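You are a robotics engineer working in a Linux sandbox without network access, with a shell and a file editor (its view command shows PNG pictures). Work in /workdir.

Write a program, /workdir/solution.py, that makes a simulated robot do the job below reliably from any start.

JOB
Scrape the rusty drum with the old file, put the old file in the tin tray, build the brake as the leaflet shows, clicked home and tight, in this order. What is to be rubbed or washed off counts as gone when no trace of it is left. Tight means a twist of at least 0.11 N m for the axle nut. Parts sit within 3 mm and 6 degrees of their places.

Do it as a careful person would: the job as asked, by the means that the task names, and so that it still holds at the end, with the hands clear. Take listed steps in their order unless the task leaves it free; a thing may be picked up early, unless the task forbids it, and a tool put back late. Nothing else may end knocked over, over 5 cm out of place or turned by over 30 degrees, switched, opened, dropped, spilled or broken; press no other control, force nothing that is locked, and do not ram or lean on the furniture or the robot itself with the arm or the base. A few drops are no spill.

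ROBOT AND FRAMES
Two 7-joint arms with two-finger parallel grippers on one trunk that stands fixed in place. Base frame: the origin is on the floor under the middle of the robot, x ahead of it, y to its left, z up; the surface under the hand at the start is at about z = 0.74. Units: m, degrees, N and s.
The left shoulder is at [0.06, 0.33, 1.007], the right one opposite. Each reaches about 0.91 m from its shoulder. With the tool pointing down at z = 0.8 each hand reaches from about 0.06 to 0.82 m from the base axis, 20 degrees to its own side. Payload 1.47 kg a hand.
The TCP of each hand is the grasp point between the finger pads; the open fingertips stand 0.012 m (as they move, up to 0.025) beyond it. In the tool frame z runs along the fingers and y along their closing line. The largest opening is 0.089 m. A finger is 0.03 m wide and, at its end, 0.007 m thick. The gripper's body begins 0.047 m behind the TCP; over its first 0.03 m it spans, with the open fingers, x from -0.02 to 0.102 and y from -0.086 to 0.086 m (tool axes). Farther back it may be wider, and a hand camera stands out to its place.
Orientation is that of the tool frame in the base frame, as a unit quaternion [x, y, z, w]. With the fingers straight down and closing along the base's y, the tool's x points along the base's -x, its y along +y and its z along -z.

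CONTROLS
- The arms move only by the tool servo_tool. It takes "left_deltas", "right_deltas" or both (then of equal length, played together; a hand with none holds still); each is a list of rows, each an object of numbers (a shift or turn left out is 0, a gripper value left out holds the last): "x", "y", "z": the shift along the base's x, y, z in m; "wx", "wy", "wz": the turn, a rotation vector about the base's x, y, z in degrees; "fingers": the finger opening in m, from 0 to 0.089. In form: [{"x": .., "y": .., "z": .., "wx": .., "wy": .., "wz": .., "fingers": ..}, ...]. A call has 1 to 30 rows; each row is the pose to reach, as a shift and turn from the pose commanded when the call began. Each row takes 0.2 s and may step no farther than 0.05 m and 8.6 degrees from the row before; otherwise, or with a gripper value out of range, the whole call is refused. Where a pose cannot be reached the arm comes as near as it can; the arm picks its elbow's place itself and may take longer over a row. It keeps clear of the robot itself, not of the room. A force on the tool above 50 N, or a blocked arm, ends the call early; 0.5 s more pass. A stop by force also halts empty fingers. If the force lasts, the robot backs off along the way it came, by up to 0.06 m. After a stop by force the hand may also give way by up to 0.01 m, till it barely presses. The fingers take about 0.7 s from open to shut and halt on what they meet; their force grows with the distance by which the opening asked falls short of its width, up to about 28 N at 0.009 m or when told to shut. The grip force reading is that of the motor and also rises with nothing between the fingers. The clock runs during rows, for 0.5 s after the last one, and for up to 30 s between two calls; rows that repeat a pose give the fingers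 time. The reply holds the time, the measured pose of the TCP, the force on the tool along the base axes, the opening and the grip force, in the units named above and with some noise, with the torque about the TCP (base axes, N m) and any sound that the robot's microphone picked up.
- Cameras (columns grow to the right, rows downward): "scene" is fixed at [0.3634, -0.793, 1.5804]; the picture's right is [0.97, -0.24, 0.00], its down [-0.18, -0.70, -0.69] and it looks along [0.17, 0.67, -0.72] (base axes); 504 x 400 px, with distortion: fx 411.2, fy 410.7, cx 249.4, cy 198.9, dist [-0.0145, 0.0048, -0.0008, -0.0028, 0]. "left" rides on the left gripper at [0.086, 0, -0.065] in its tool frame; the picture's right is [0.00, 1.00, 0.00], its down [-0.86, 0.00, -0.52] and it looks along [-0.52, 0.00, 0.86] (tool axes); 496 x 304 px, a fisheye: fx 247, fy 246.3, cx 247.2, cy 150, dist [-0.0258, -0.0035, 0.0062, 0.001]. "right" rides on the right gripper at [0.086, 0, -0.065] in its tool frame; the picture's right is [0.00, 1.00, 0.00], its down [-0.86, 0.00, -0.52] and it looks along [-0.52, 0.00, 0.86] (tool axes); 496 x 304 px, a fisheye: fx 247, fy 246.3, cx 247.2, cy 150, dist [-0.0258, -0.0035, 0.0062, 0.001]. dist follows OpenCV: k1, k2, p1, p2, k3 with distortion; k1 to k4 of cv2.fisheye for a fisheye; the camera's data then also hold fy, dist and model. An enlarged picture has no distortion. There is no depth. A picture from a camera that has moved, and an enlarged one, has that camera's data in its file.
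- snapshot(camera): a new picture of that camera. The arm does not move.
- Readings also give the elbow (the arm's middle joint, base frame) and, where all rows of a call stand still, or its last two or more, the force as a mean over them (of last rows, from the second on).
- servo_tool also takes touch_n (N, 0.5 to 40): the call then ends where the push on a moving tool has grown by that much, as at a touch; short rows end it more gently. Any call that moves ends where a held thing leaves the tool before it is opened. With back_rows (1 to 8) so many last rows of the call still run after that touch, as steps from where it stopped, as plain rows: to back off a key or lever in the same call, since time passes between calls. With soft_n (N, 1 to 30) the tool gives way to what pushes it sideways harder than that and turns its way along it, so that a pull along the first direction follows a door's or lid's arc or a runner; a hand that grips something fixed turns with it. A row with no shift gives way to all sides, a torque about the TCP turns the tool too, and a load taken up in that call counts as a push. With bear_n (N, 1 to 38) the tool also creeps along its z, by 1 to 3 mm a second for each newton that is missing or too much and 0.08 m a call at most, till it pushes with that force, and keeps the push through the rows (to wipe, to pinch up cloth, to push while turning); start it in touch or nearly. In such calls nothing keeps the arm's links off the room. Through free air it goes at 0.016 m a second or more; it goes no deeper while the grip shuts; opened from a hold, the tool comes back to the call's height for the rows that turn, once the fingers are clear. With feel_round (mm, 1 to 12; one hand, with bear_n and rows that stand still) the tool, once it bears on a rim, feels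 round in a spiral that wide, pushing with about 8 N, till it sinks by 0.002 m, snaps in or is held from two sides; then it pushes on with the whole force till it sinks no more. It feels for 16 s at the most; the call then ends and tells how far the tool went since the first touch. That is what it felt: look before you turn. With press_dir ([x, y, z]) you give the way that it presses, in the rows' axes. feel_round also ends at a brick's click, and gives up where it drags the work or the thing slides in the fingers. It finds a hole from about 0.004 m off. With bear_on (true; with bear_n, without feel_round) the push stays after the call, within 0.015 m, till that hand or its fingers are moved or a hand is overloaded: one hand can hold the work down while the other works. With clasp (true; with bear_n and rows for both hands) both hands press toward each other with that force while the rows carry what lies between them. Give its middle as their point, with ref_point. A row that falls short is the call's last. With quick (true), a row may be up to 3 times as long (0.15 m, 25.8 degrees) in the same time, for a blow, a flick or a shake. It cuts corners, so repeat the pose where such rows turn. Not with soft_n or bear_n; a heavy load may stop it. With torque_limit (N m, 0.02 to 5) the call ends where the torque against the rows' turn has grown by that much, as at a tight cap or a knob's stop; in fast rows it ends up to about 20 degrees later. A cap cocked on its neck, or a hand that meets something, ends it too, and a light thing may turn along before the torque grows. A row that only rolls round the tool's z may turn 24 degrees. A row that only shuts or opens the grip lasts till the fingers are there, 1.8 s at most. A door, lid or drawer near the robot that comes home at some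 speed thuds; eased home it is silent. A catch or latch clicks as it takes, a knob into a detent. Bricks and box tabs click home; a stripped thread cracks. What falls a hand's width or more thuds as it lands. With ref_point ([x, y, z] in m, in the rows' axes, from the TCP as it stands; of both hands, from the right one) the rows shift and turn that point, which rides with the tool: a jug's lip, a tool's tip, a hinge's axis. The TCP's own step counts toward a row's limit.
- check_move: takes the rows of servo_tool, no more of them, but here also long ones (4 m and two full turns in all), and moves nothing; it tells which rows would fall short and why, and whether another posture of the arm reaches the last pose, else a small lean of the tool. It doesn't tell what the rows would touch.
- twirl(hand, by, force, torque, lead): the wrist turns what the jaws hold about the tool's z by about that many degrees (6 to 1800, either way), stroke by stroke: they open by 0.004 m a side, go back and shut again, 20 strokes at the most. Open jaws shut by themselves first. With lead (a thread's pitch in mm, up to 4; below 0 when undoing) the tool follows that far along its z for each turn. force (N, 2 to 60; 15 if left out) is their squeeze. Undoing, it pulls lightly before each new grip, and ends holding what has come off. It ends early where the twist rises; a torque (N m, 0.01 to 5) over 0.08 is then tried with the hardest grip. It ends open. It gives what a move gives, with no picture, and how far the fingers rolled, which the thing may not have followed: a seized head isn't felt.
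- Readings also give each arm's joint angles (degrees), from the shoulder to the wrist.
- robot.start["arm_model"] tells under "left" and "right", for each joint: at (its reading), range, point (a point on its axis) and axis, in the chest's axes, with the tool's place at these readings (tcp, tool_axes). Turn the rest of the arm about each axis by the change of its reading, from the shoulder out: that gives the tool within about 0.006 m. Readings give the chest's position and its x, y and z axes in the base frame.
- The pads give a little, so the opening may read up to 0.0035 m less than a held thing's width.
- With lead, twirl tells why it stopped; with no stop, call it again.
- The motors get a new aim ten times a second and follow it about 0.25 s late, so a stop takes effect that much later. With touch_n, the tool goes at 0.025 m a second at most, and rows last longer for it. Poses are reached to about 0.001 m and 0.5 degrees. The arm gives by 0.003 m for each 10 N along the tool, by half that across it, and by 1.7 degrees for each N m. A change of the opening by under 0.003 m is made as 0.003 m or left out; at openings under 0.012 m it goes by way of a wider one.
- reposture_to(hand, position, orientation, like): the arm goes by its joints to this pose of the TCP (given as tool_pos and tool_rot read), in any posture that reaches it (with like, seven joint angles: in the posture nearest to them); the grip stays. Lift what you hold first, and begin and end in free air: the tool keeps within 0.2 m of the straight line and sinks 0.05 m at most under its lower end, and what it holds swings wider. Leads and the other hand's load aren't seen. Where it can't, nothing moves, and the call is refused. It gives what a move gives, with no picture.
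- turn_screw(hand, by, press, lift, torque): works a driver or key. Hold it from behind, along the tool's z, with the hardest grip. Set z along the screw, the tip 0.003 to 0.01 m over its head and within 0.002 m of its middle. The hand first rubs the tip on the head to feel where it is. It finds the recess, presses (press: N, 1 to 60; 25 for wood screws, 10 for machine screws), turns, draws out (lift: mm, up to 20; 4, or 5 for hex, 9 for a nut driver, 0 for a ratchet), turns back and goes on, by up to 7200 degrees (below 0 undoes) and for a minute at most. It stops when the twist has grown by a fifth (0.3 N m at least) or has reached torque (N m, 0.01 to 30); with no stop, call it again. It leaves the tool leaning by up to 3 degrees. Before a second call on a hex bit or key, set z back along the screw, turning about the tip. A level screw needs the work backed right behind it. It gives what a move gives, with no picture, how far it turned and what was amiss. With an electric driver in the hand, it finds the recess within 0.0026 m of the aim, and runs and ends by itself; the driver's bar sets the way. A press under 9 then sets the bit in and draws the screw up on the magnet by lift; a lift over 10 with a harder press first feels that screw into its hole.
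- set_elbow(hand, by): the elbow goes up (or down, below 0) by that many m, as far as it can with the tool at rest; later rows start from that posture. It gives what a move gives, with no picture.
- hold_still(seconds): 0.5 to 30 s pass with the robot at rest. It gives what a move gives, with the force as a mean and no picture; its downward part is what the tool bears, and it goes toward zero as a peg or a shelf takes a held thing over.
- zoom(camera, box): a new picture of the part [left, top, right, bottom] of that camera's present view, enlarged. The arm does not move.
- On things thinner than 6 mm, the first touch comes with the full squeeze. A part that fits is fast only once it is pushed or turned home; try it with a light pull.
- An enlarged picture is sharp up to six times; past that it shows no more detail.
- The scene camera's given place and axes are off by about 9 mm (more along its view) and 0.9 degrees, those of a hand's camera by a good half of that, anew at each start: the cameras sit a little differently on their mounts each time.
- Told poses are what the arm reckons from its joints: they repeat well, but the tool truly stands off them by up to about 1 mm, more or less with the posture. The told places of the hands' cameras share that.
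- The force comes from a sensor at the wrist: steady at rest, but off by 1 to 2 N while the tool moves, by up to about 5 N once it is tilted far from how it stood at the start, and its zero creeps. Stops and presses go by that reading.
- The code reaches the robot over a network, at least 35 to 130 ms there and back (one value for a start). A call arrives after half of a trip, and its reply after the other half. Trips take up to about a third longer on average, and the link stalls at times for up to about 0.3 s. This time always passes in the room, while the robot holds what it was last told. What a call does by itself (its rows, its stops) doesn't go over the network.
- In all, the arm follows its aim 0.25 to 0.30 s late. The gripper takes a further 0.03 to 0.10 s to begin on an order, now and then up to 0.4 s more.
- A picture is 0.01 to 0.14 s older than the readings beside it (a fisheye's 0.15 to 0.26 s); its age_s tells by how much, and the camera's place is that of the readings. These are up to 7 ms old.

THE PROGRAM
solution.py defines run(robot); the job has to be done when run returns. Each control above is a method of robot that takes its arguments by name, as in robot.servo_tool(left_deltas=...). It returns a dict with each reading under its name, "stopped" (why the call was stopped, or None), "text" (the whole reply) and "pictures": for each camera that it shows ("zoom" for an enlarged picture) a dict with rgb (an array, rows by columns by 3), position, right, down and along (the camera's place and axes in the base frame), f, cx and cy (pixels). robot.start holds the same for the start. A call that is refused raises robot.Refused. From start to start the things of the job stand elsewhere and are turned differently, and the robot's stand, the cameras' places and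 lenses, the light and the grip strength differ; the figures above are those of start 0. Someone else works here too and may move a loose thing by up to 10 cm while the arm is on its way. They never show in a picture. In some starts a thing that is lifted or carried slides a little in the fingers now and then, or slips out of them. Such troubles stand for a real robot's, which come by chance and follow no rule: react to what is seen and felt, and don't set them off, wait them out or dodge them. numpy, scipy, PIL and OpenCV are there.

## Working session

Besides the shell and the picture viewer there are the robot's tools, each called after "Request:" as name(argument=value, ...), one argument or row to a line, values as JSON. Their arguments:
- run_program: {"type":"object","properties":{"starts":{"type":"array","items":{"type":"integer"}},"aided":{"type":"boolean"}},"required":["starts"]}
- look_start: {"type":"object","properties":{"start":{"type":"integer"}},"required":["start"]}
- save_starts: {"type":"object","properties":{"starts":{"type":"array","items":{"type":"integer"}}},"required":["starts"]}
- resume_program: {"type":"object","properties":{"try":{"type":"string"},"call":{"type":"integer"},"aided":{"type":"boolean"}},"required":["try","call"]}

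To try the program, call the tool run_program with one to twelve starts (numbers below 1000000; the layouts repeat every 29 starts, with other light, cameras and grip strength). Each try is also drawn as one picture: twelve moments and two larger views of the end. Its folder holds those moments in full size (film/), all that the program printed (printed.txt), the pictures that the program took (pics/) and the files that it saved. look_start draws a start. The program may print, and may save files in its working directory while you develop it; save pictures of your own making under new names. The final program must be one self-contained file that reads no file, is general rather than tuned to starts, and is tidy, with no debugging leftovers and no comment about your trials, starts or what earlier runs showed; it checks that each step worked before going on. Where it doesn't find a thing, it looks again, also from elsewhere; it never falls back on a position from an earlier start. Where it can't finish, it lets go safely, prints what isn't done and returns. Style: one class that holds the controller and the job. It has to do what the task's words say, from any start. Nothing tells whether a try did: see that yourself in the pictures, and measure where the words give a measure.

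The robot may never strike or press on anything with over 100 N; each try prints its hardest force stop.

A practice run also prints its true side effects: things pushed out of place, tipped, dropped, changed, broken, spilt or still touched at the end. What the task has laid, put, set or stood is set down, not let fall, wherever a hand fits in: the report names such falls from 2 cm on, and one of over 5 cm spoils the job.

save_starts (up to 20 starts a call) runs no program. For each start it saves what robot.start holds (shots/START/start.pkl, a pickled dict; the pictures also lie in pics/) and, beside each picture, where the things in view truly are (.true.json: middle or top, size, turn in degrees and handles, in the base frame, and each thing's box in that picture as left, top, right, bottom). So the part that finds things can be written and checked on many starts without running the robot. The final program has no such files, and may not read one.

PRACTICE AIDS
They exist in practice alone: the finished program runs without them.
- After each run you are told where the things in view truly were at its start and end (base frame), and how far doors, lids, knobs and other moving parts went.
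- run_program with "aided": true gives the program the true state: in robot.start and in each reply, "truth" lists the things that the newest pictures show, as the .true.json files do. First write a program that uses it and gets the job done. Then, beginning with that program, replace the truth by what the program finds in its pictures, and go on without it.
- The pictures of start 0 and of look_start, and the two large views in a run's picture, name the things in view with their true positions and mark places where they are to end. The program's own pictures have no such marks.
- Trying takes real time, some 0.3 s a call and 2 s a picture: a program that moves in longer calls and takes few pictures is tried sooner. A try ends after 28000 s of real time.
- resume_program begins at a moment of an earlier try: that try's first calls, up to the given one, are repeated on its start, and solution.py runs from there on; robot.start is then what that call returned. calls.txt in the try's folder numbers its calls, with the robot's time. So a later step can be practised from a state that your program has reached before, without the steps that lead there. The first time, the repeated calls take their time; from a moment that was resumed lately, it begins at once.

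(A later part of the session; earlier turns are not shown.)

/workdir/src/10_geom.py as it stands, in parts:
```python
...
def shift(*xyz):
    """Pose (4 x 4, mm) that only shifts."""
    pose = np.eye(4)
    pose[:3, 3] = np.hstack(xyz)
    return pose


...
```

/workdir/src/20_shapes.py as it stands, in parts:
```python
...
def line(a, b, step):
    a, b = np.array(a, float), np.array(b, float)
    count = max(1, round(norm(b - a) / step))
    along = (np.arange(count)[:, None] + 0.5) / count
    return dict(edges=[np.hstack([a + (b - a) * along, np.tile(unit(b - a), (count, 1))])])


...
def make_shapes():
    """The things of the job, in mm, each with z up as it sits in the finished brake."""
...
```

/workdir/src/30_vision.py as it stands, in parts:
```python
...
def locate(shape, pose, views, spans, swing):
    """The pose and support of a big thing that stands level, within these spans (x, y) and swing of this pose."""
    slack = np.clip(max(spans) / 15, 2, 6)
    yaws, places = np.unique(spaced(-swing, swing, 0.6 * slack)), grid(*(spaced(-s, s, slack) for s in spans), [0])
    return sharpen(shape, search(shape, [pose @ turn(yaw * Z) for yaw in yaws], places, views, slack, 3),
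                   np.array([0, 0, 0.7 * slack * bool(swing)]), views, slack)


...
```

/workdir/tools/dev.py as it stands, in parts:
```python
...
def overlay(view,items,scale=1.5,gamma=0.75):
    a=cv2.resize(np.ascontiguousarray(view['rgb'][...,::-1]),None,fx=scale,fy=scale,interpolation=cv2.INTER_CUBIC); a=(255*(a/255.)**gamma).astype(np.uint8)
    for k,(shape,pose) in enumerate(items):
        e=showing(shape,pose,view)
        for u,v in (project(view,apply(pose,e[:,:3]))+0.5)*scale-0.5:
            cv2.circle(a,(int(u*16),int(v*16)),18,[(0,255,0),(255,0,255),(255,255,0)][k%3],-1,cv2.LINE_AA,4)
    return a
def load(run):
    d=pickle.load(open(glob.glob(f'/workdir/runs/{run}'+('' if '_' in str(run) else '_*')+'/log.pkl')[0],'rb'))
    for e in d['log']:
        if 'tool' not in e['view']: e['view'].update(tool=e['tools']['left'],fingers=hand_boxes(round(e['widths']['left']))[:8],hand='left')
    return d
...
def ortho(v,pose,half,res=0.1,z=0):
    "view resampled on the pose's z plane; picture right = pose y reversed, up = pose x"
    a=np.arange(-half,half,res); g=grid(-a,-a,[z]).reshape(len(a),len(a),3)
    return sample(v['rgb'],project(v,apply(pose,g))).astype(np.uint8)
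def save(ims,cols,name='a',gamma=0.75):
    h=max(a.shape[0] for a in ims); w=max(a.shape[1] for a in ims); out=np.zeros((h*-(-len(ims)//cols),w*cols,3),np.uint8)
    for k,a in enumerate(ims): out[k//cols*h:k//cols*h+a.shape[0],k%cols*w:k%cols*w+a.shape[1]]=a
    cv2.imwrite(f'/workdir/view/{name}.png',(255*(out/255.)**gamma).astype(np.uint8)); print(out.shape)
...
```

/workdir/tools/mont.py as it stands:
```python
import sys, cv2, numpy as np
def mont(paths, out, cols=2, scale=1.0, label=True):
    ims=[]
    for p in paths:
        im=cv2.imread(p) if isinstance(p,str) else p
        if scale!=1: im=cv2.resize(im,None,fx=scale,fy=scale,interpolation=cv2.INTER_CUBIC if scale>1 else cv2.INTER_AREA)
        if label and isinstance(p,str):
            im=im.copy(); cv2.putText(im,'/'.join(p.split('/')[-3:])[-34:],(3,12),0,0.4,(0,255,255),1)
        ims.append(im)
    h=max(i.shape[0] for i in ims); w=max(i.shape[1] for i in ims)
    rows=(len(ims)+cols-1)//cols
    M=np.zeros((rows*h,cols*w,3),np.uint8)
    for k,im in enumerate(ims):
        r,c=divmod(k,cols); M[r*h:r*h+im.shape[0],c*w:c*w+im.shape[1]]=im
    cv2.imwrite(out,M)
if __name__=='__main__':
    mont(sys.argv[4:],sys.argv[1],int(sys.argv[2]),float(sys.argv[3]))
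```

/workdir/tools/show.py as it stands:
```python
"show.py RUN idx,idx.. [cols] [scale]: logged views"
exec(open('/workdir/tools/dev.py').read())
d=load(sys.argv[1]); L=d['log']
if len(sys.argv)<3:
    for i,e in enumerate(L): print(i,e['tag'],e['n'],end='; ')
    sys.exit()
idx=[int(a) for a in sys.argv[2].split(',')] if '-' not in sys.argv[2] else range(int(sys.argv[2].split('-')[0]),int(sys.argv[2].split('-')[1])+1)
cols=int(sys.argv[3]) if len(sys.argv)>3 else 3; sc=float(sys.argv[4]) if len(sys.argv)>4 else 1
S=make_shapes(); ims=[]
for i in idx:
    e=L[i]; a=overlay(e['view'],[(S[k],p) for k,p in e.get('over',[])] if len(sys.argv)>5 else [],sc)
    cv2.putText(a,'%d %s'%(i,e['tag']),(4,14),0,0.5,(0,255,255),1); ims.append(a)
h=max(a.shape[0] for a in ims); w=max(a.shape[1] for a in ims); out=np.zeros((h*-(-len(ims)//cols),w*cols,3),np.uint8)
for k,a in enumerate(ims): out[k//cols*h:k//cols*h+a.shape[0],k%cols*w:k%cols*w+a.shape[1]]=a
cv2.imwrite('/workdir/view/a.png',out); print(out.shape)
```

```bash
cd /workdir; for n in 0 1 3 4 5 6 7 8 9 10; do echo "--- $n"; timeout 200 python3 tools/sim.py $n 2>&1 | grep -v "scraped\|grabbed\|CHECKPOINT [sftd]\|rust views 3" | tail -12; done
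```

```text
--- 0
#8 t11 picked file lean 20 left [380.1  45.6 800.1] F [0. 0. 0.] w 24.0
#19 t28 taken over right [ 443.9  -51.7 1006.8] F [0. 0. 0.] w 24.0
== CHECKPOINT 0 call 252 t640
cpu 9
--- 1
    def new(j,*a,**k): f(j,*a,**k); return old(j,*a,**k)
  File "/workdir/solution.py", line 2021, in new
    first = len(LOG); r = old(j, *a, **k); after(j, r, first, *a, **k); return r
  File "/workdir/solution.py", line 1699, in grab
    self.travel(hand, drawn_back(drum["pose"] @ grip, back))
  File "/workdir/solution.py", line 1085, in travel
    return self.travel(hand, goal, False)
  File "/workdir/solution.py", line 1083, in travel
    raise Trouble("there is no free way for the " + hand + " hand")
sol.Trouble: there is no free way for the left hand

cpu 7
--- 3
#8 t11 picked file lean 30 left [418.9 -83.6 800. ] F [0. 0. 0.] w 24.0
#19 t29 taken over right [ 483.9  -32.2 1024.7] F [0. 0. 0.] w 24.0
== CHECKPOINT 0 call 253 t642
cpu 8
--- 4
#8 t11 picked file lean 0 left [299.8 -68.  797. ] F [0. 0. 0.] w 24.0
#19 t28 taken over right [ 354.4   25.9 1015.2] F [0. 0. 0.] w 24.0
== CHECKPOINT 0 call 248 t636
cpu 9
--- 5
#8 t11 picked file lean 30 left [ 412.1 -131.9  801.2] F [0. 0. 0.] w 24.0
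#19 t28 taken over right [ 483.5  -32.2 1024.7] F [0. 0. 0.] w 24.0
SIM: unreachable right [ 590.9 -625.   850.9]
SIM: unreachable right [ 590.9 -625.   850.9]
== CHECKPOINT 0 call 253 t644
cpu 8
--- 6
#8 t11 picked file lean 0 left [281.1  29.4 797. ] F [0. 0. 0.] w 24.0
#19 t28 taken over right [ 354.6   25.9 1015.2] F [0. 0. 0.] w 24.0
== CHECKPOINT 0 call 245 t633
cpu 8
--- 7
#8 t11 picked file lean 0 left [372.4  59.  797. ] F [0. 0. 0.] w 24.0
#19 t28 taken over right [ 403.8   25.9 1015.2] F [0. 0. 0.] w 24.0
== CHECKPOINT 0 call 248 t637
cpu 9
--- 8
#8 t11 picked file lean 0 left [451. 124. 797.] F [0. 0. 0.] w 24.0
#19 t28 taken over right [ 454.3   25.9 1015.2] F [0. 0. 0.] w 24.0
== CHECKPOINT 0 call 250 t639
cpu 10
--- 9
    def new(j,*a,**k): f(j,*a,**k); return old(j,*a,**k)
  File "/workdir/solution.py", line 2021, in new
    first = len(LOG); r = old(j, *a, **k); after(j, r, first, *a, **k); return r
  File "/workdir/solution.py", line 1699, in grab
    self.travel(hand, drawn_back(drum["pose"] @ grip, back))
  File "/workdir/solution.py", line 1085, in travel
    return self.travel(hand, goal, False)
  File "/workdir/solution.py", line 1083, in travel
    raise Trouble("there is no free way for the " + hand + " hand")
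sol.Trouble: there is no free way for the left hand

cpu 9
--- 10
#8 t11 picked file lean 0 left [351.7  18.7 797. ] F [0. 0. 0.] w 24.0
#19 t28 taken over right [ 404.2   25.9 1015.2] F [0. 0. 0.] w 24.0
== CHECKPOINT 0 call 246 t637
cpu 9
```

Request:
run_program(
  starts=[2,4],
)

```text
start 2: the program ran to its end; ended at 1739 s after 1059 calls; force stops 0; side effects: none; picture: runs/034_start2/film.png
truly, at the start (base frame, m): old file middle [0.319, -0.046, 0.752], turned 90.0 degrees; rusty drum middle [0.642, -0.411, 0.776], turned 126.0 degrees; tray top [0.414, -0.415, 0.744], turned -79.0 degrees; new brake shoe middle [0.341, 0.178, 0.755], turned -158.0 degrees; wheel bearing middle [0.836, 0.368, 0.746], turned -113.0 degrees; new brake shoe middle [0.615, 0.116, 0.755], turned -134.0 degrees; wheel bearing middle [0.468, 0.238, 0.758], turned -169.0 degrees; bearing spacer middle [0.477, 0.346, 0.772], turned -134.0 degrees; wheel cylinder middle [0.656, 0.352, 0.763], turned 2.0 degrees; return spring middle [0.463, 0.102, 0.745], turned -136.0 degrees; spring retainer middle [0.408, 0.446, 0.744], turned 113.0 degrees; return spring middle [0.34, 0.397, 0.745], turned -118.0 degrees; spring retainer middle [0.743, 0.096, 0.744], turned 94.0 degrees; axle nut middle [0.585, 0.319, 0.758], turned -44.0 degrees; grease cap middle [0.503, 0.462, 0.758], turned -14.0 degrees
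truly, at the end (base frame, m): old file middle [0.7, -0.501, 0.752], turned 47.0 degrees; rusty drum middle [0.641, -0.411, 0.776], turned 126.0 degrees; tray top [0.414, -0.415, 0.744], turned -79.0 degrees; new brake shoe middle [0.341, 0.178, 0.755], turned -158.0 degrees; wheel bearing middle [0.836, 0.368, 0.746], turned -113.0 degrees; new brake shoe middle [0.615, 0.116, 0.755], turned -134.0 degrees; hold-down spring middle [0.623, 0.241, 0.759], turned 128.0 degrees; wheel bearing middle [0.468, 0.238, 0.758], turned -169.0 degrees; bearing spacer middle [0.477, 0.346, 0.772], turned -134.0 degrees; wheel cylinder middle [0.656, 0.352, 0.763], turned 2.0 degrees; return spring middle [0.463, 0.102, 0.745], turned -136.0 degrees; spring retainer middle [0.408, 0.446, 0.744], turned 113.0 degrees; return spring middle [0.34, 0.397, 0.745], turned -118.0 degrees; spring retainer middle [0.743, 0.096, 0.744], turned 94.0 degrees; axle nut middle [0.585, 0.319, 0.758], turned -44.0 degrees; grease cap middle [0.503, 0.462, 0.758], turned -14.0 degrees
t the tool
Looking again: a thing slipped out of the fingers
#587 t986 surveyed
   [145] glance file [ 0.4 -0.8  0. ] [-0.  0.  0.] q 0.58
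#599 t1004 picked file lean 40 left [ 507.1 -273.5  802.3] F [-0.7 -0.2 -2. ] w 24.0
   [146] held file [-0.2  0.  -0.2] [ 0.2 -2.  -0.2] q 0.79
#617 t1036 taken over right [ 431.4  -27.2 1027.3] F [ 0.1 -1.   0.3] w 24.0
   [147] drum [  82.8 -350.3   13. ] yaw -8.8
   [149] held file [ 0.9 -0.2  0.3] [ 0.1 -3.1 -0. ] q 0.6
   [150] glance drum [-0.  -0.3  0. ] [-0. -0.  0.] q 0.67
#646 t1112 scraped 202.5 [ 59.5  -0.2 178.7] 24.0
   [151] held file [-0.4  0.2 -0.1] [-0.3 -1.5  0.1] q 0.43
   [152] held file [-6.4  0.1  3. ] [-0.1 -6.2  0.1] q 0.76
   [153] glance drum [0.1 0.1 0. ] [-0. -0.  0.] q 0.58
#666 t1159 scraped 247.5 [ 38.1   0.2 186.7] 23.7
   #668 REFUSED reposture_to: it found no way there; nothing moved
   #670 REFUSED reposture_to: it found no way there; nothing moved
   [154] held file [-0.6  0.2  0. ] [-0.1 -1.5  0. ] q 0.74
   [155] glance drum [-0.8  0.9  0. ] [ 0. -0.  0.] q 0.62
#687 t1198 scraped 292.5 [ 33.3   0.5 187.2] 23.7
   [156] held file [-0.3 -0.1  0. ] [-0.2 -0.8  0. ] q 0.45
   [157] held file [-8.3  0.3 -8.3] [-0.7 -2.4  0.2] q 0.7
   [158] glance drum [-1.5  1.2  0. ] [ 0. -0. -0.] q 0.52
   #702 servo: stopped in row 9 (right hand): the held thing left the tool
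Looking again: a thing slipped out of the fingers
   [171] examine file False [ 682.9 -522.5  752.4] tilt 0
   [173] examine file False [288.1 222.3 752.4] tilt 0
   [175] examine file False [ 289.9 -383.8  752.4] tilt 0
   [177] examine file False [ 343.6 -424.1  752.4] tilt 0
   [199] examine file False [ 684.9 -520.5  752.4] tilt 0
   [201] examine file False [288.1 220.3 752.4] tilt 0
   [203] examine file False [ 286.2 -339.7  752.4] tilt 0
   [205] examine file False [ 380.8 -544.4  752.4] tilt 0
   [233] examine file False [ 290.  -361.8  752.4] tilt 0
   [235] examine file False [ 427.9 -374.7  752.4] tilt 0
   [237] examine file False [ 401.5 -442.5  752.4] tilt 0
#978 t1621 surveyed
   [245] glance file [ 0.2 -1.1 -0. ] [-0.   0.  -0.1] q 0.5
Looking again: the file is not where it was
#1059 t1739 surveyed
Traceback (most recent call last):
  File "solution.py", line 2075, in run
    try: main(j)
  File "solution.py", line 2085, in main
    j.attempt(j.scrape_drum); checkpoint(j,'t')
  File "solution.py", line 1973, in attempt
    raise Trouble("it went wrong too often")
<run_path>.Trouble: it went wrong too often

start 4: the program ran to its end; ended at 334 s after 203 calls; force stops 0; side effects: db file is still touched; picture: runs/034_start4/film.png
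truly, at the start (base frame, m): old file middle [0.299, -0.056, 0.752], turned -86.0 degrees; rusty drum middle [0.566, -0.349, 0.776], turned -39.0 degrees; tray top [0.338, -0.362, 0.744], turned -97.0 degrees; new brake shoe middle [0.449, 0.078, 0.755], turned 111.0 degrees; hold-down spring middle [0.248, 0.203, 0.747], turned 60.0 degrees; wheel bearing middle [0.588, 0.478, 0.746], turned 87.0 degrees; new brake shoe middle [0.627, 0.101, 0.755], turned -84.0 degrees; hold-down spring middle [0.708, 0.174, 0.747], turned 0.0 degrees; wheel bearing middle [0.503, 0.503, 0.746], turned 147.0 degrees; bearing spacer middle [0.713, 0.353, 0.76], turned 148.0 degrees; wheel cylinder middle [0.696, 0.241, 0.751], turned -87.0 degrees; return spring middle [0.458, 0.334, 0.757], turned 172.0 degrees; spring retainer middle [0.36, 0.279, 0.756], turned -34.0 degrees; return spring middle [0.277, 0.366, 0.751], turned -18.0 degrees; spring retainer middle [0.335, 0.507, 0.744], turned -49.0 degrees; axle nut middle [0.307, 0.129, 0.746], turned -93.0 degrees
truly, at the end (base frame, m): old file middle [0.593, -0.423, 0.961], turned 35.0 degrees; rusty drum middle [0.566, -0.349, 0.776], turned -39.0 degrees; tray top [0.338, -0.362, 0.744], turned -97.0 degrees; new brake shoe middle [0.449, 0.078, 0.755], turned 111.0 degrees; hold-down spring middle [0.248, 0.203, 0.747], turned 60.0 degrees; wheel bearing middle [0.588, 0.478, 0.746], turned 87.0 degrees; new brake shoe middle [0.627, 0.101, 0.755], turned -84.0 degrees; hold-down spring middle [0.708, 0.174, 0.747], turned 0.0 degrees; wheel bearing middle [0.503, 0.503, 0.746], turned 147.0 degrees; bearing spacer middle [0.713, 0.353, 0.76], turned 148.0 degrees; wheel cylinder middle [0.696, 0.241, 0.751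], turned -87.0 degrees; return spring middle [0.458, 0.334, 0.757], turned 172.0 degrees; spring retainer middle [0.36, 0.279, 0.756], turned -34.0 degrees; return spring middle [0.277, 0.366, 0.751], turned -18.0 degrees; spring retainer middle [0.335, 0.507, 0.744], turned -49.0 degrees; axle nut middle [0.307, 0.129, 0.746], turned -93.0 degrees
#166 t279 surveyed
== CHECKPOINT s call 166 t279
   [50] glance file [ 0.1 -0.3 -0. ] [0.  0.  0.1] q 0.64
#178 t300 picked file lean 0 left [300.  -67.5 796.9] F [ 0.  -0.1 -1. ] w 20.1
   [51] held file [-0.2 -0.2 -0.4] [-0.  -0.2  0.3] q 0.65
#195 t325 taken over right [ 353.7   26.  1014.7] F [-0.5 -0.8  0.6] w 24.1
== CHECKPOINT f call 195 t325
Traceback (most recent call last):
  File "solution.py", line 2075, in run
    try: main(j)
  File "solution.py", line 2084, in main
    j.rusty_sectors(j.examine_big('drum',115,0))
  File "solution.py", line 2021, in new
    first = len(LOG); r = old(j, *a, **k); after(j, r, first, *a, **k); return r
  File "solution.py", line 1261, in examine_big
    raise Surprise("the " + kind + " is not where it was")
<run_path>.Surprise: the drum is not where it was
```

```bash
cd /workdir; cut -c1-200 runs/034_start2/printed.txt | head -75
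```

```text
#157 t266 surveyed
== CHECKPOINT s call 157 t266
   [50] glance file [-0.8  1.  -0. ] [-0.  -0.  -0.2] q 0.56
#169 t286 picked file lean 20 left [318.  -25.1 800.6] F [-0.2 -0.7 -1.1] w 19.8
   [51] held file [0.1 0.3 0.3] [-0.1  0.2  0.2] q 0.39
   [52] held file [-1.7  0.2  2.8] [-0.  -1.3  0.1] q 0.55
#188 t310 taken over right [ 391.7  -51.8 1007.1] F [-0.3 -0.3  0.5] w 23.7
== CHECKPOINT f call 188 t310
   [53] drum [  81.3 -349.6   13. ] yaw -8.9
   [58] drum [  82.5 -351.    13. ] yaw -9.2
   [60] held file [1.3 0.2 0.3] [-0.  -1.9  0. ] q 0.76
   [61] glance drum [-0.8  1.7  0. ] [ 0.  0. -0.] q 0.58
#234 t400 scraped 337.5 [ 63.    0.1 178.2] 23.7
   #236 REFUSED reposture_to: it found no way there; nothing moved
   [62] held file [-0.6  0.3 -0.1] [-0.1 -2.2  0.1] q 0.71
   [63] glance drum [0.3 0.9 0. ] [-0. -0.  0.] q 0.79
#258 t469 scraped 22.5 [ 57.4   0.7 180.3] 24.0
   [64] held file [-0.6 -0.1 -0. ] [ 0.3 -1.4 -0.1] q 0.5
   [65] glance drum [-0.6  1.3  0. ] [-0. -0.  0.] q 0.79
#281 t533 scraped 67.5 [ 53.5  -0.3 181.7] 23.7
   #283 REFUSED reposture_to: it found no way there; nothing moved
   #285 REFUSED reposture_to: it found no way there; nothing moved
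   [66] held file [-0.7 -0.  -0. ] [-0.1 -1.3  0. ] q 0.68
   [67] glance drum [-1.2  0.7  0. ] [-0. -0. -0.] q 0.74
#302 t572 scraped 112.5 [ 49.8   0.  182.5] 23.7
   [68] held file [-0.3 -0.1  0.1] [ 0.2 -1.  -0. ] q 0.57
   [69] glance drum [-0.9  0.3  0. ] [ 0. -0. -0.] q 0.72
#322 t625 scraped 157.5 [ 46.7   0.  183.6] 23.7
   [70] held file [-0.4  0.1 -0. ] [ 0. -1. -0.] q 0.28
   [71] held file [-16.6   0.   -7.8] [  0.2 -18.9  -0. ] q 0.28
   [72] glance drum [ 0.7 -0.1  0. ] [-0. -0.  0.] q 0.55
Looking again: the file does not reach the drum's floor
#411 t741 surveyed
   [95] drum [  82.3 -350.8   13. ] yaw -9.1
   [97] held file [-0.7  0.1 -0.1] [ 0.3 -0.6 -0.1] q 0.3
   [98] held file [-16.3   0.1  -8.5] [  0.1 -21.5  -0. ] q 0.29
   [99] glance drum [ 0.  -0.3  0. ] [-0. -0.  0.] q 0.65
Looking again: the file does not reach the drum's floor
#498 t862 surveyed
   [120] drum [  82.3 -350.6   13. ] yaw -9.1
   [122] held file [-0.2 -0.3 -0.1] [ 0.3 -0.5 -0.1] q 0.47
   [123] held file [-17.3  -0.2  -4.8] [ -0.1 -10.6   0. ] q 0.58
   [124] glance drum [ 0.6 -0.4  0. ] [-0. -0.  0.] q 0.59
   #520 servo: stopped in row 25 (right hand): the held thing left the tool
Looking again: a thing slipped out of the fingers
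#587 t986 surveyed
   [145] glance file [ 0.4 -0.8  0. ] [-0.  0.  0.] q 0.58
#599 t1004 picked file lean 40 left [ 507.1 -273.5  802.3] F [-0.7 -0.2 -2. ] w 24.0
   [146] held file [-0.2  0.  -0.2] [ 0.2 -2.  -0.2] q 0.79
#617 t1036 taken over right [ 431.4  -27.2 1027.3] F [ 0.1 -1.   0.3] w 24.0
   [147] drum [  82.8 -350.3   13. ] yaw -8.8
   [149] held file [ 0.9 -0.2  0.3] [ 0.1 -3.1 -0. ] q 0.6
   [150] glance drum [-0.  -0.3  0. ] [-0. -0.  0.] q 0.67
#646 t1112 scraped 202.5 [ 59.5  -0.2 178.7] 24.0
   [151] held file [-0.4  0.2 -0.1] [-0.3 -1.5  0.1] q 0.43
   [152] held file [-6.4  0.1  3. ] [-0.1 -6.2  0.1] q 0.76
   [153] glance drum [0.1 0.1 0. ] [-0. -0.  0.] q 0.58
#666 t1159 scraped 247.5 [ 38.1   0.2 186.7] 23.7
   #668 REFUSED reposture_to: it found no way there; nothing moved
   #670 REFUSED reposture_to: it found no way there; nothing moved
   [154] held file [-0.6  0.2  0. ] [-0.1 -1.5  0. ] q 0.74
   [155] glance drum [-0.8  0.9  0. ] [ 0. -0.  0.] q 0.62
#687 t1198 scraped 292.5 [ 33.3   0.5 187.2] 23.7
   [156] held file [-0.3 -0.1  0. ] [-0.2 -0.8  0. ] q 0.45
   [157] held file [-8.3  0.3 -8.3] [-0.7 -2.4  0.2] q 0.7
   [158] glance drum [-1.5  1.2  0. ] [ 0. -0. -0.] q 0.52
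   #702 servo: stopped in row 9 (right hand): the held thing left the tool
Looking again: a thing slipped out of the fingers
   [171] examine file False [ 682.9 -522.5  752.4] tilt 0
   [173] examine file False [288.1 222.3 752.4] tilt 0
   [175] examine file False [ 289.9 -383.8  752.4] tilt 0
   [177] examine file False [ 343.6 -424.1  752.4] tilt 0
   [199] examine file False [ 684.9 -520.5  752.4] tilt 0
   [201] examine file False [288.1 220.3 752.4] tilt 0
   [203] examine file False [ 286.2 -339.7  752.4] tilt 0
```

View /workdir/runs/034_start2/film.png

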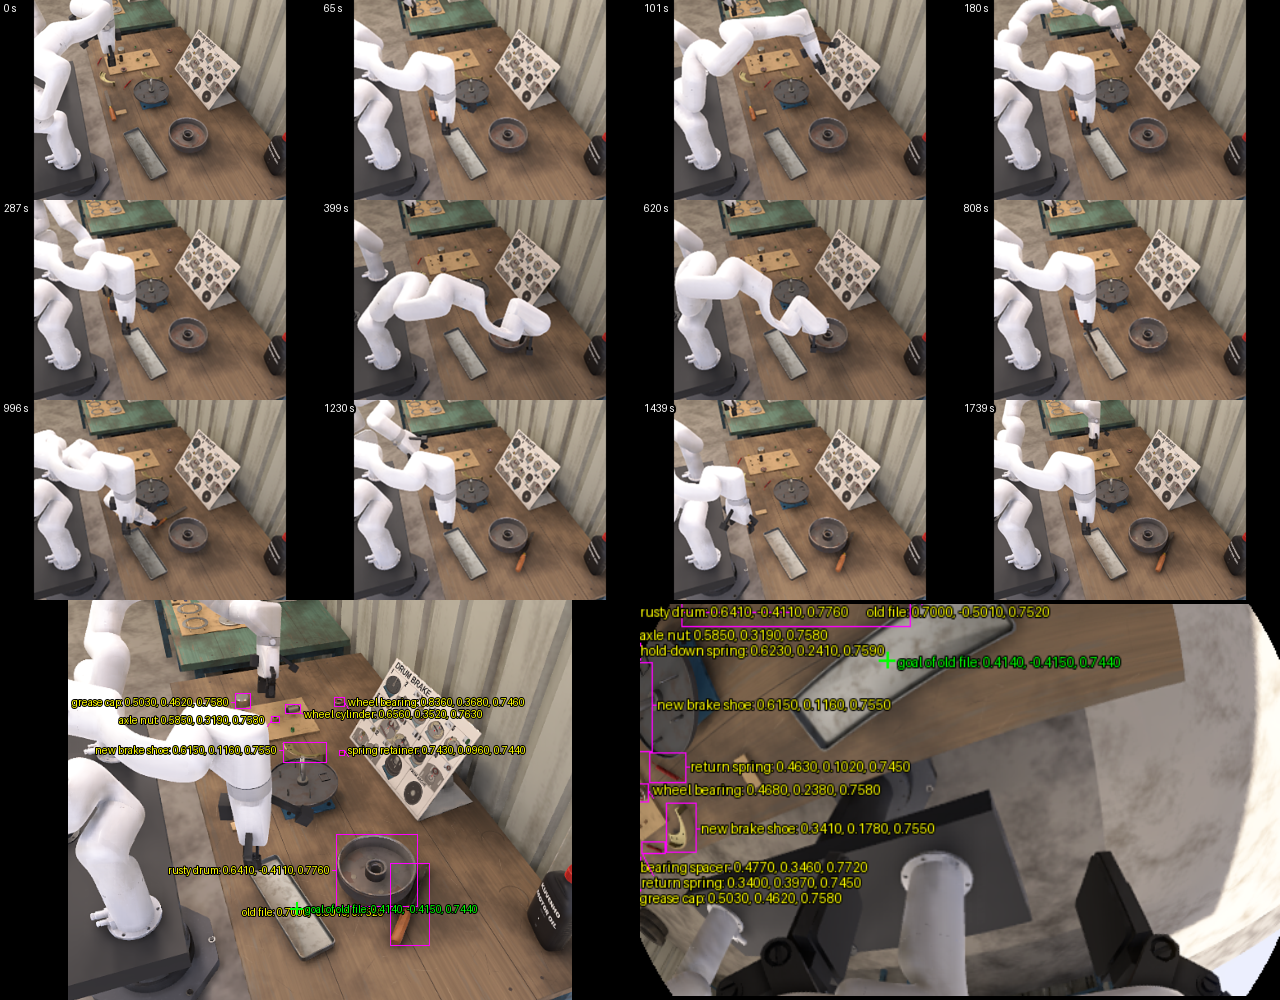

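```bash
cd /workdir; python3 tools/show.py 034_start2 60,62,64,66,68,70,97,122,149,151,154,156 4 0.7 o
```

```text
(1041, 1388, 3)
```

View /workdir/view/a.png

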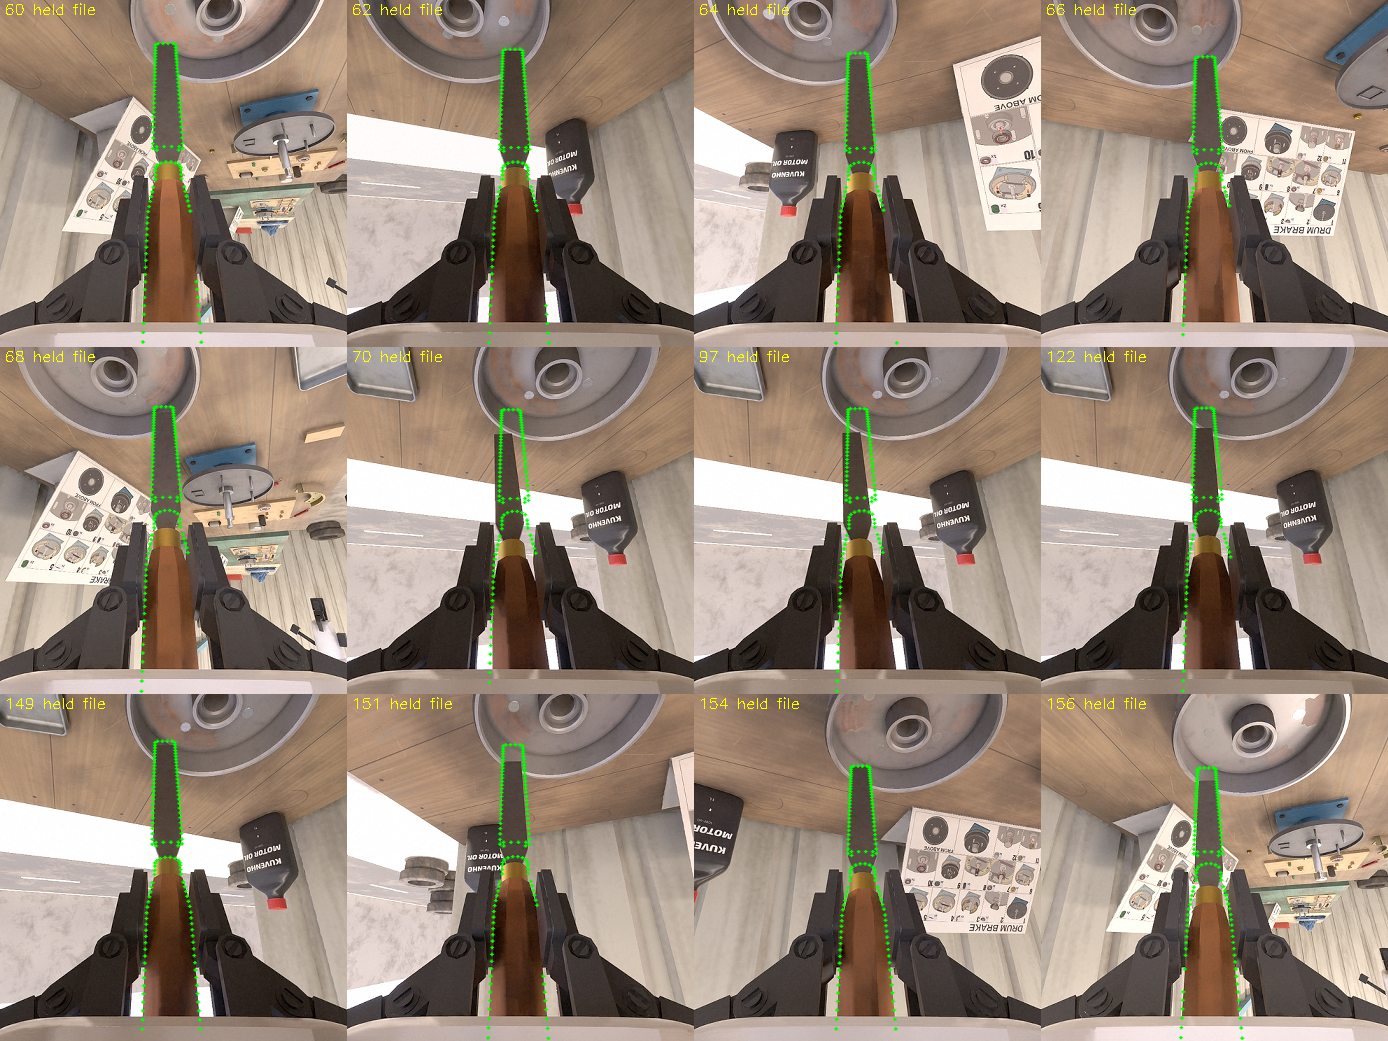

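```bash
cd /workdir
cat > /tmp/v.py <<'E'
exec(open('/workdir/tools/dev.py').read())
d=load('034_start2'); L=d['log']
print([(i,e['tag']) for i,e in enumerate(L) if 'drum' in e['tag'] or 53<=i<60])
P=[e for e in L if e['tag']=='big drum'][0]['over'][0][1]
F=shift(P[:2,3],740+31.5)
ims=[]
for i in (55,56,57,63,65,67,69,72,95,147,153,155,158):
    a=ortho(L[i]['view'],F,98,0.6); cv2.putText(a,str(i),(4,14),0,0.5,(255,255,0),1); ims.append(a)
save(ims,4,gamma=0.8)
E
python3 /tmp/v.py
```

```text
[(53, 'big drum'), (54, 'big drum'), (55, 'view'), (56, 'view'), (57, 'view'), (58, 'big drum'), (59, 'big drum'), (61, 'glance drum'), (63, 'glance drum'), (65, 'glance drum'), (67, 'glance drum'), (69, 'glance drum'), (72, 'glance drum'), (95, 'big drum'), (96, 'big drum'), (99, 'glance drum'), (120, 'big drum'), (121, 'big drum'), (124, 'glance drum'), (147, 'big drum'), (148, 'big drum'), (150, 'glance drum'), (153, 'glance drum'), (155, 'glance drum'), (158, 'glance drum')]
(1308, 1308, 3)
```

View /workdir/view/a.png

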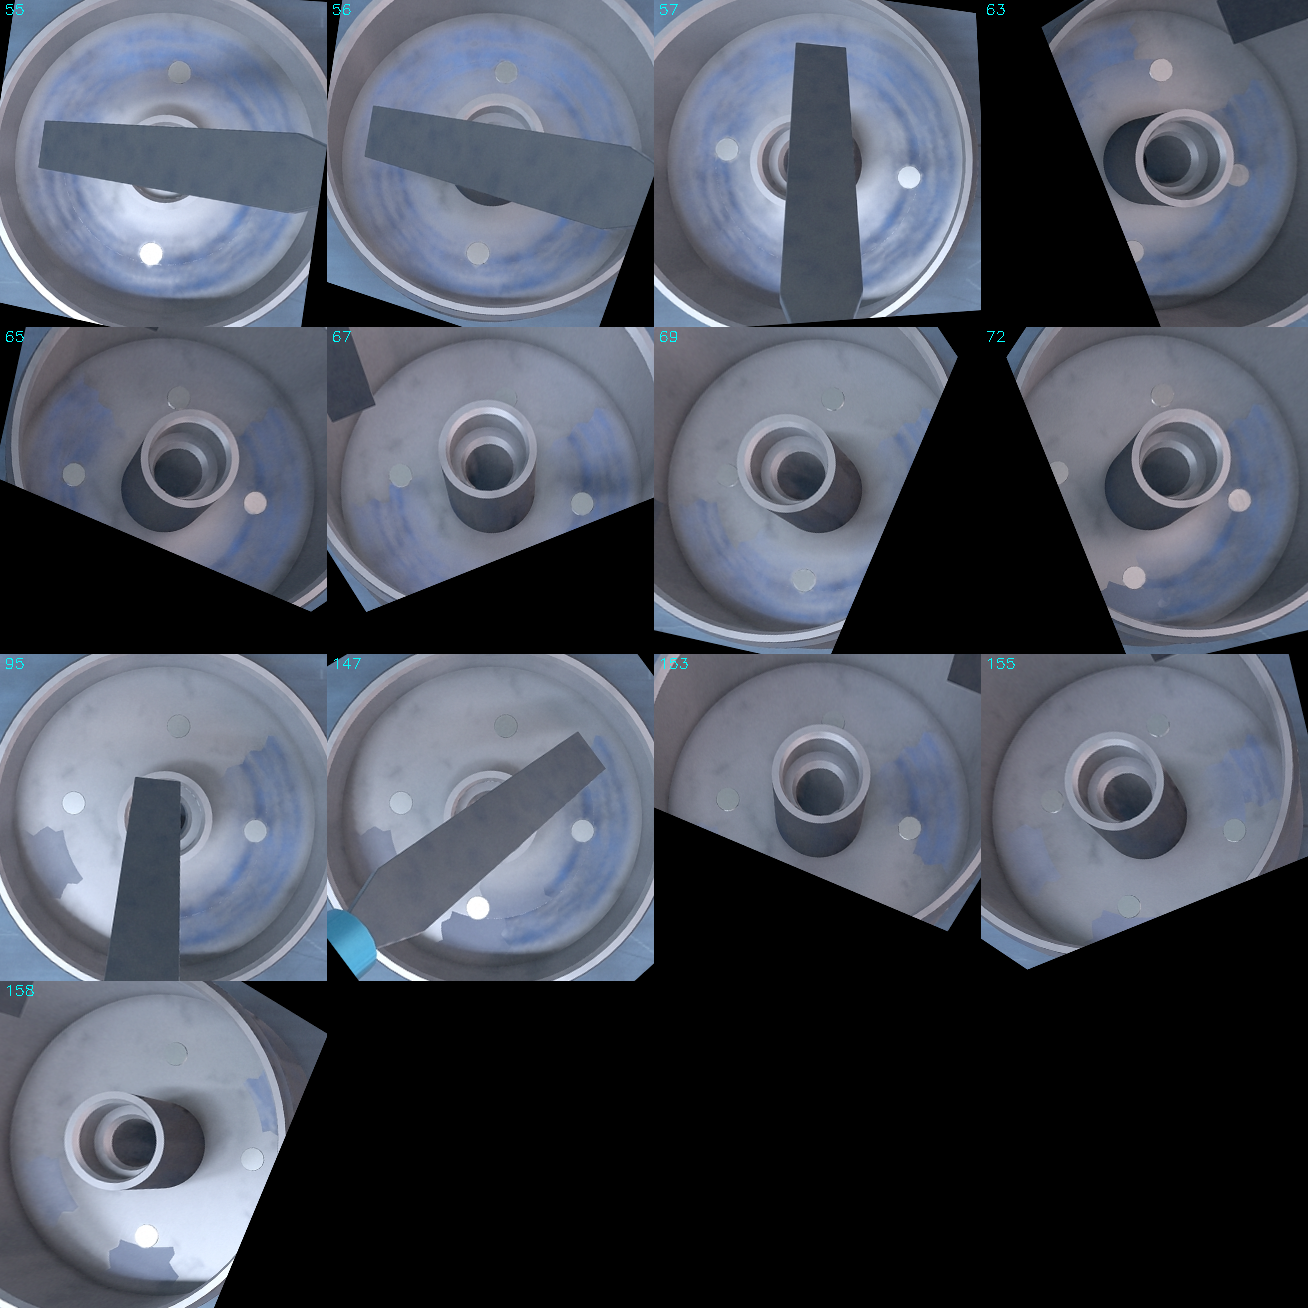

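```bash
cd /workdir; cat > /tmp/v.py <<'E'
exec(open('/workdir/tools/dev.py').read())
d=load('034_start4'); L=d['log']; S=make_shapes()
print(len(L),[(t['kind'],t['pose'][:3,3].round()) for t in d['things'] if t['kind'] in('drum','tray')])
P=[t for t in d['things'] if t['kind']=='drum'][0]['pose']; f=[t for t in d['things'] if t['kind']=='file'][0]
vs=[dict(e['view'],screens=[(S['file'],e['view']['tool']@f['held'])]) for e in L[-2:]]
p,q=locate(S['drum'],P,vs,(30,30),0); print(p[:3,3],q)
save([overlay(v,[(S['drum'],p)],1.2) for v in vs],2,gamma=1)
E
python3 /tmp/v.py
```

```text
54 [('drum', array([ 566., -349.,  813.])), ('tray', array([ 339., -360.,  740.]))]
[ 566.5985 -348.7283  812.7397] 0.5227661565538958
(595, 1190, 3)
```

View /workdir/view/a.png

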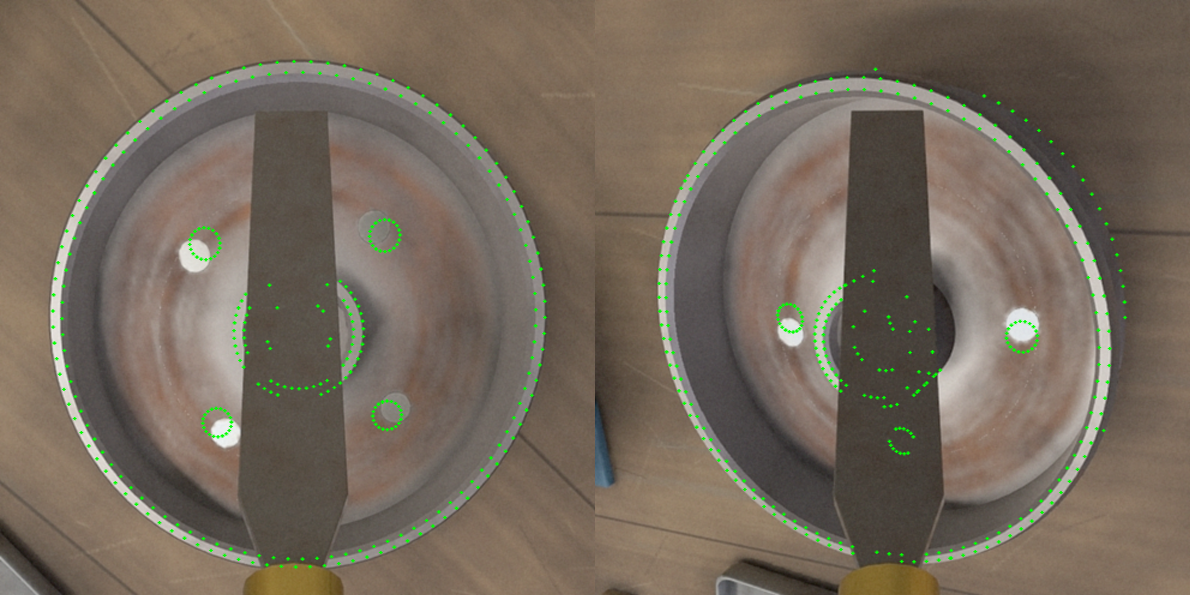

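```bash
cd /workdir; ls -l --time-style=full-iso runs/034_start2 runs/034_start4 | cut -c24-; ls -l --time-style=full-iso solution.py plates.pkl | cut -c24-; ls --time-style=full-iso -l runs/034_start2/pics | sed -n '2p;$p' | cut -c24-; du -sh runs; df -h /workdir | tail -1
```

```text
t     23564 1970-01-01 00:00:00.000000000 +0000 calls.txt
t      4096 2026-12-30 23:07:18.543654816 +0000 film
t   1608666 1970-01-01 00:00:00.000000000 +0000 film.png
t 198159806 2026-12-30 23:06:48.175653364 +0000 log.pkl
t     20480 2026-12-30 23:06:44.709647597 +0000 pics
t      4875 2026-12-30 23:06:48.127653362 +0000 printed.txt
t    112961 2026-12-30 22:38:57.023526015 +0000 solution.py



t     4302 1970-01-01 00:00:00.000000000 +0000 calls.txt
t     4096 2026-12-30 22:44:21.947589006 +0000 film
t  1546382 1970-01-01 00:00:00.000000000 +0000 film.png
t 39936681 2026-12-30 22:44:04.939588193 +0000 log.pkl
t     4096 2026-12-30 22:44:04.476297865 +0000 pics
t      813 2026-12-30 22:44:04.931588192 +0000 printed.txt
t   112961 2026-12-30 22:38:56.942565134 +0000 solution.py
t   1235 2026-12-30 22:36:25.652438095 +0000 plates.pkl
t 112961 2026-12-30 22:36:25.667566237 +0000 solution.py
t    268 1970-01-01 00:00:00.000000000 +0000 000_left.json
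t 350158 1970-01-01 00:00:00.000000000 +0000 999_zoom.png
1.8G	runs
/dev/vda        252G  3.3G   78G   5% /
```

```bash
cd /workdir; for d in runs/028_* runs/029_*; do echo $d $(stat -c %y $d/solution.py | cut -c12-19) $(stat -c %y $d/pics/000_left.png 2>/dev/null| cut -c12-19) $(stat -c %y $d/printed.txt | cut -c12-19) $(tail -1 $d/calls.txt | cut -c1-40); done
```

```text
runs/028_start0 18:23:47 00:00:00 18:26:33 176 197.2 s zoom
runs/028_start1 18:23:49 00:00:00 18:26:38 167 208.3 s zoom
runs/028_start10 18:23:25 00:00:00 18:26:05 158 194.3 s zoom
runs/028_start2 18:23:26 00:00:00 18:26:16 165 207.2 s zoom
runs/028_start3 18:23:26 00:00:00 18:26:08 167 194.6 s zoom
runs/028_start4 18:23:51 00:00:00 18:26:45 169 217.4 s zoom
runs/028_start5 18:23:26 00:00:00 18:26:10 166 203.8 s zoom
runs/028_start7 18:23:51 00:00:00 18:26:35 168 203.1 s zoom
runs/028_start8 18:24:14 00:00:00 18:26:51 165 198.3 s zoom
runs/029_start1 20:34:07 00:00:00 20:39:30 227 387.6 s servo_tool
runs/029_start2 20:34:07 00:00:00 20:41:19 332 522.8 s reposture_to
```

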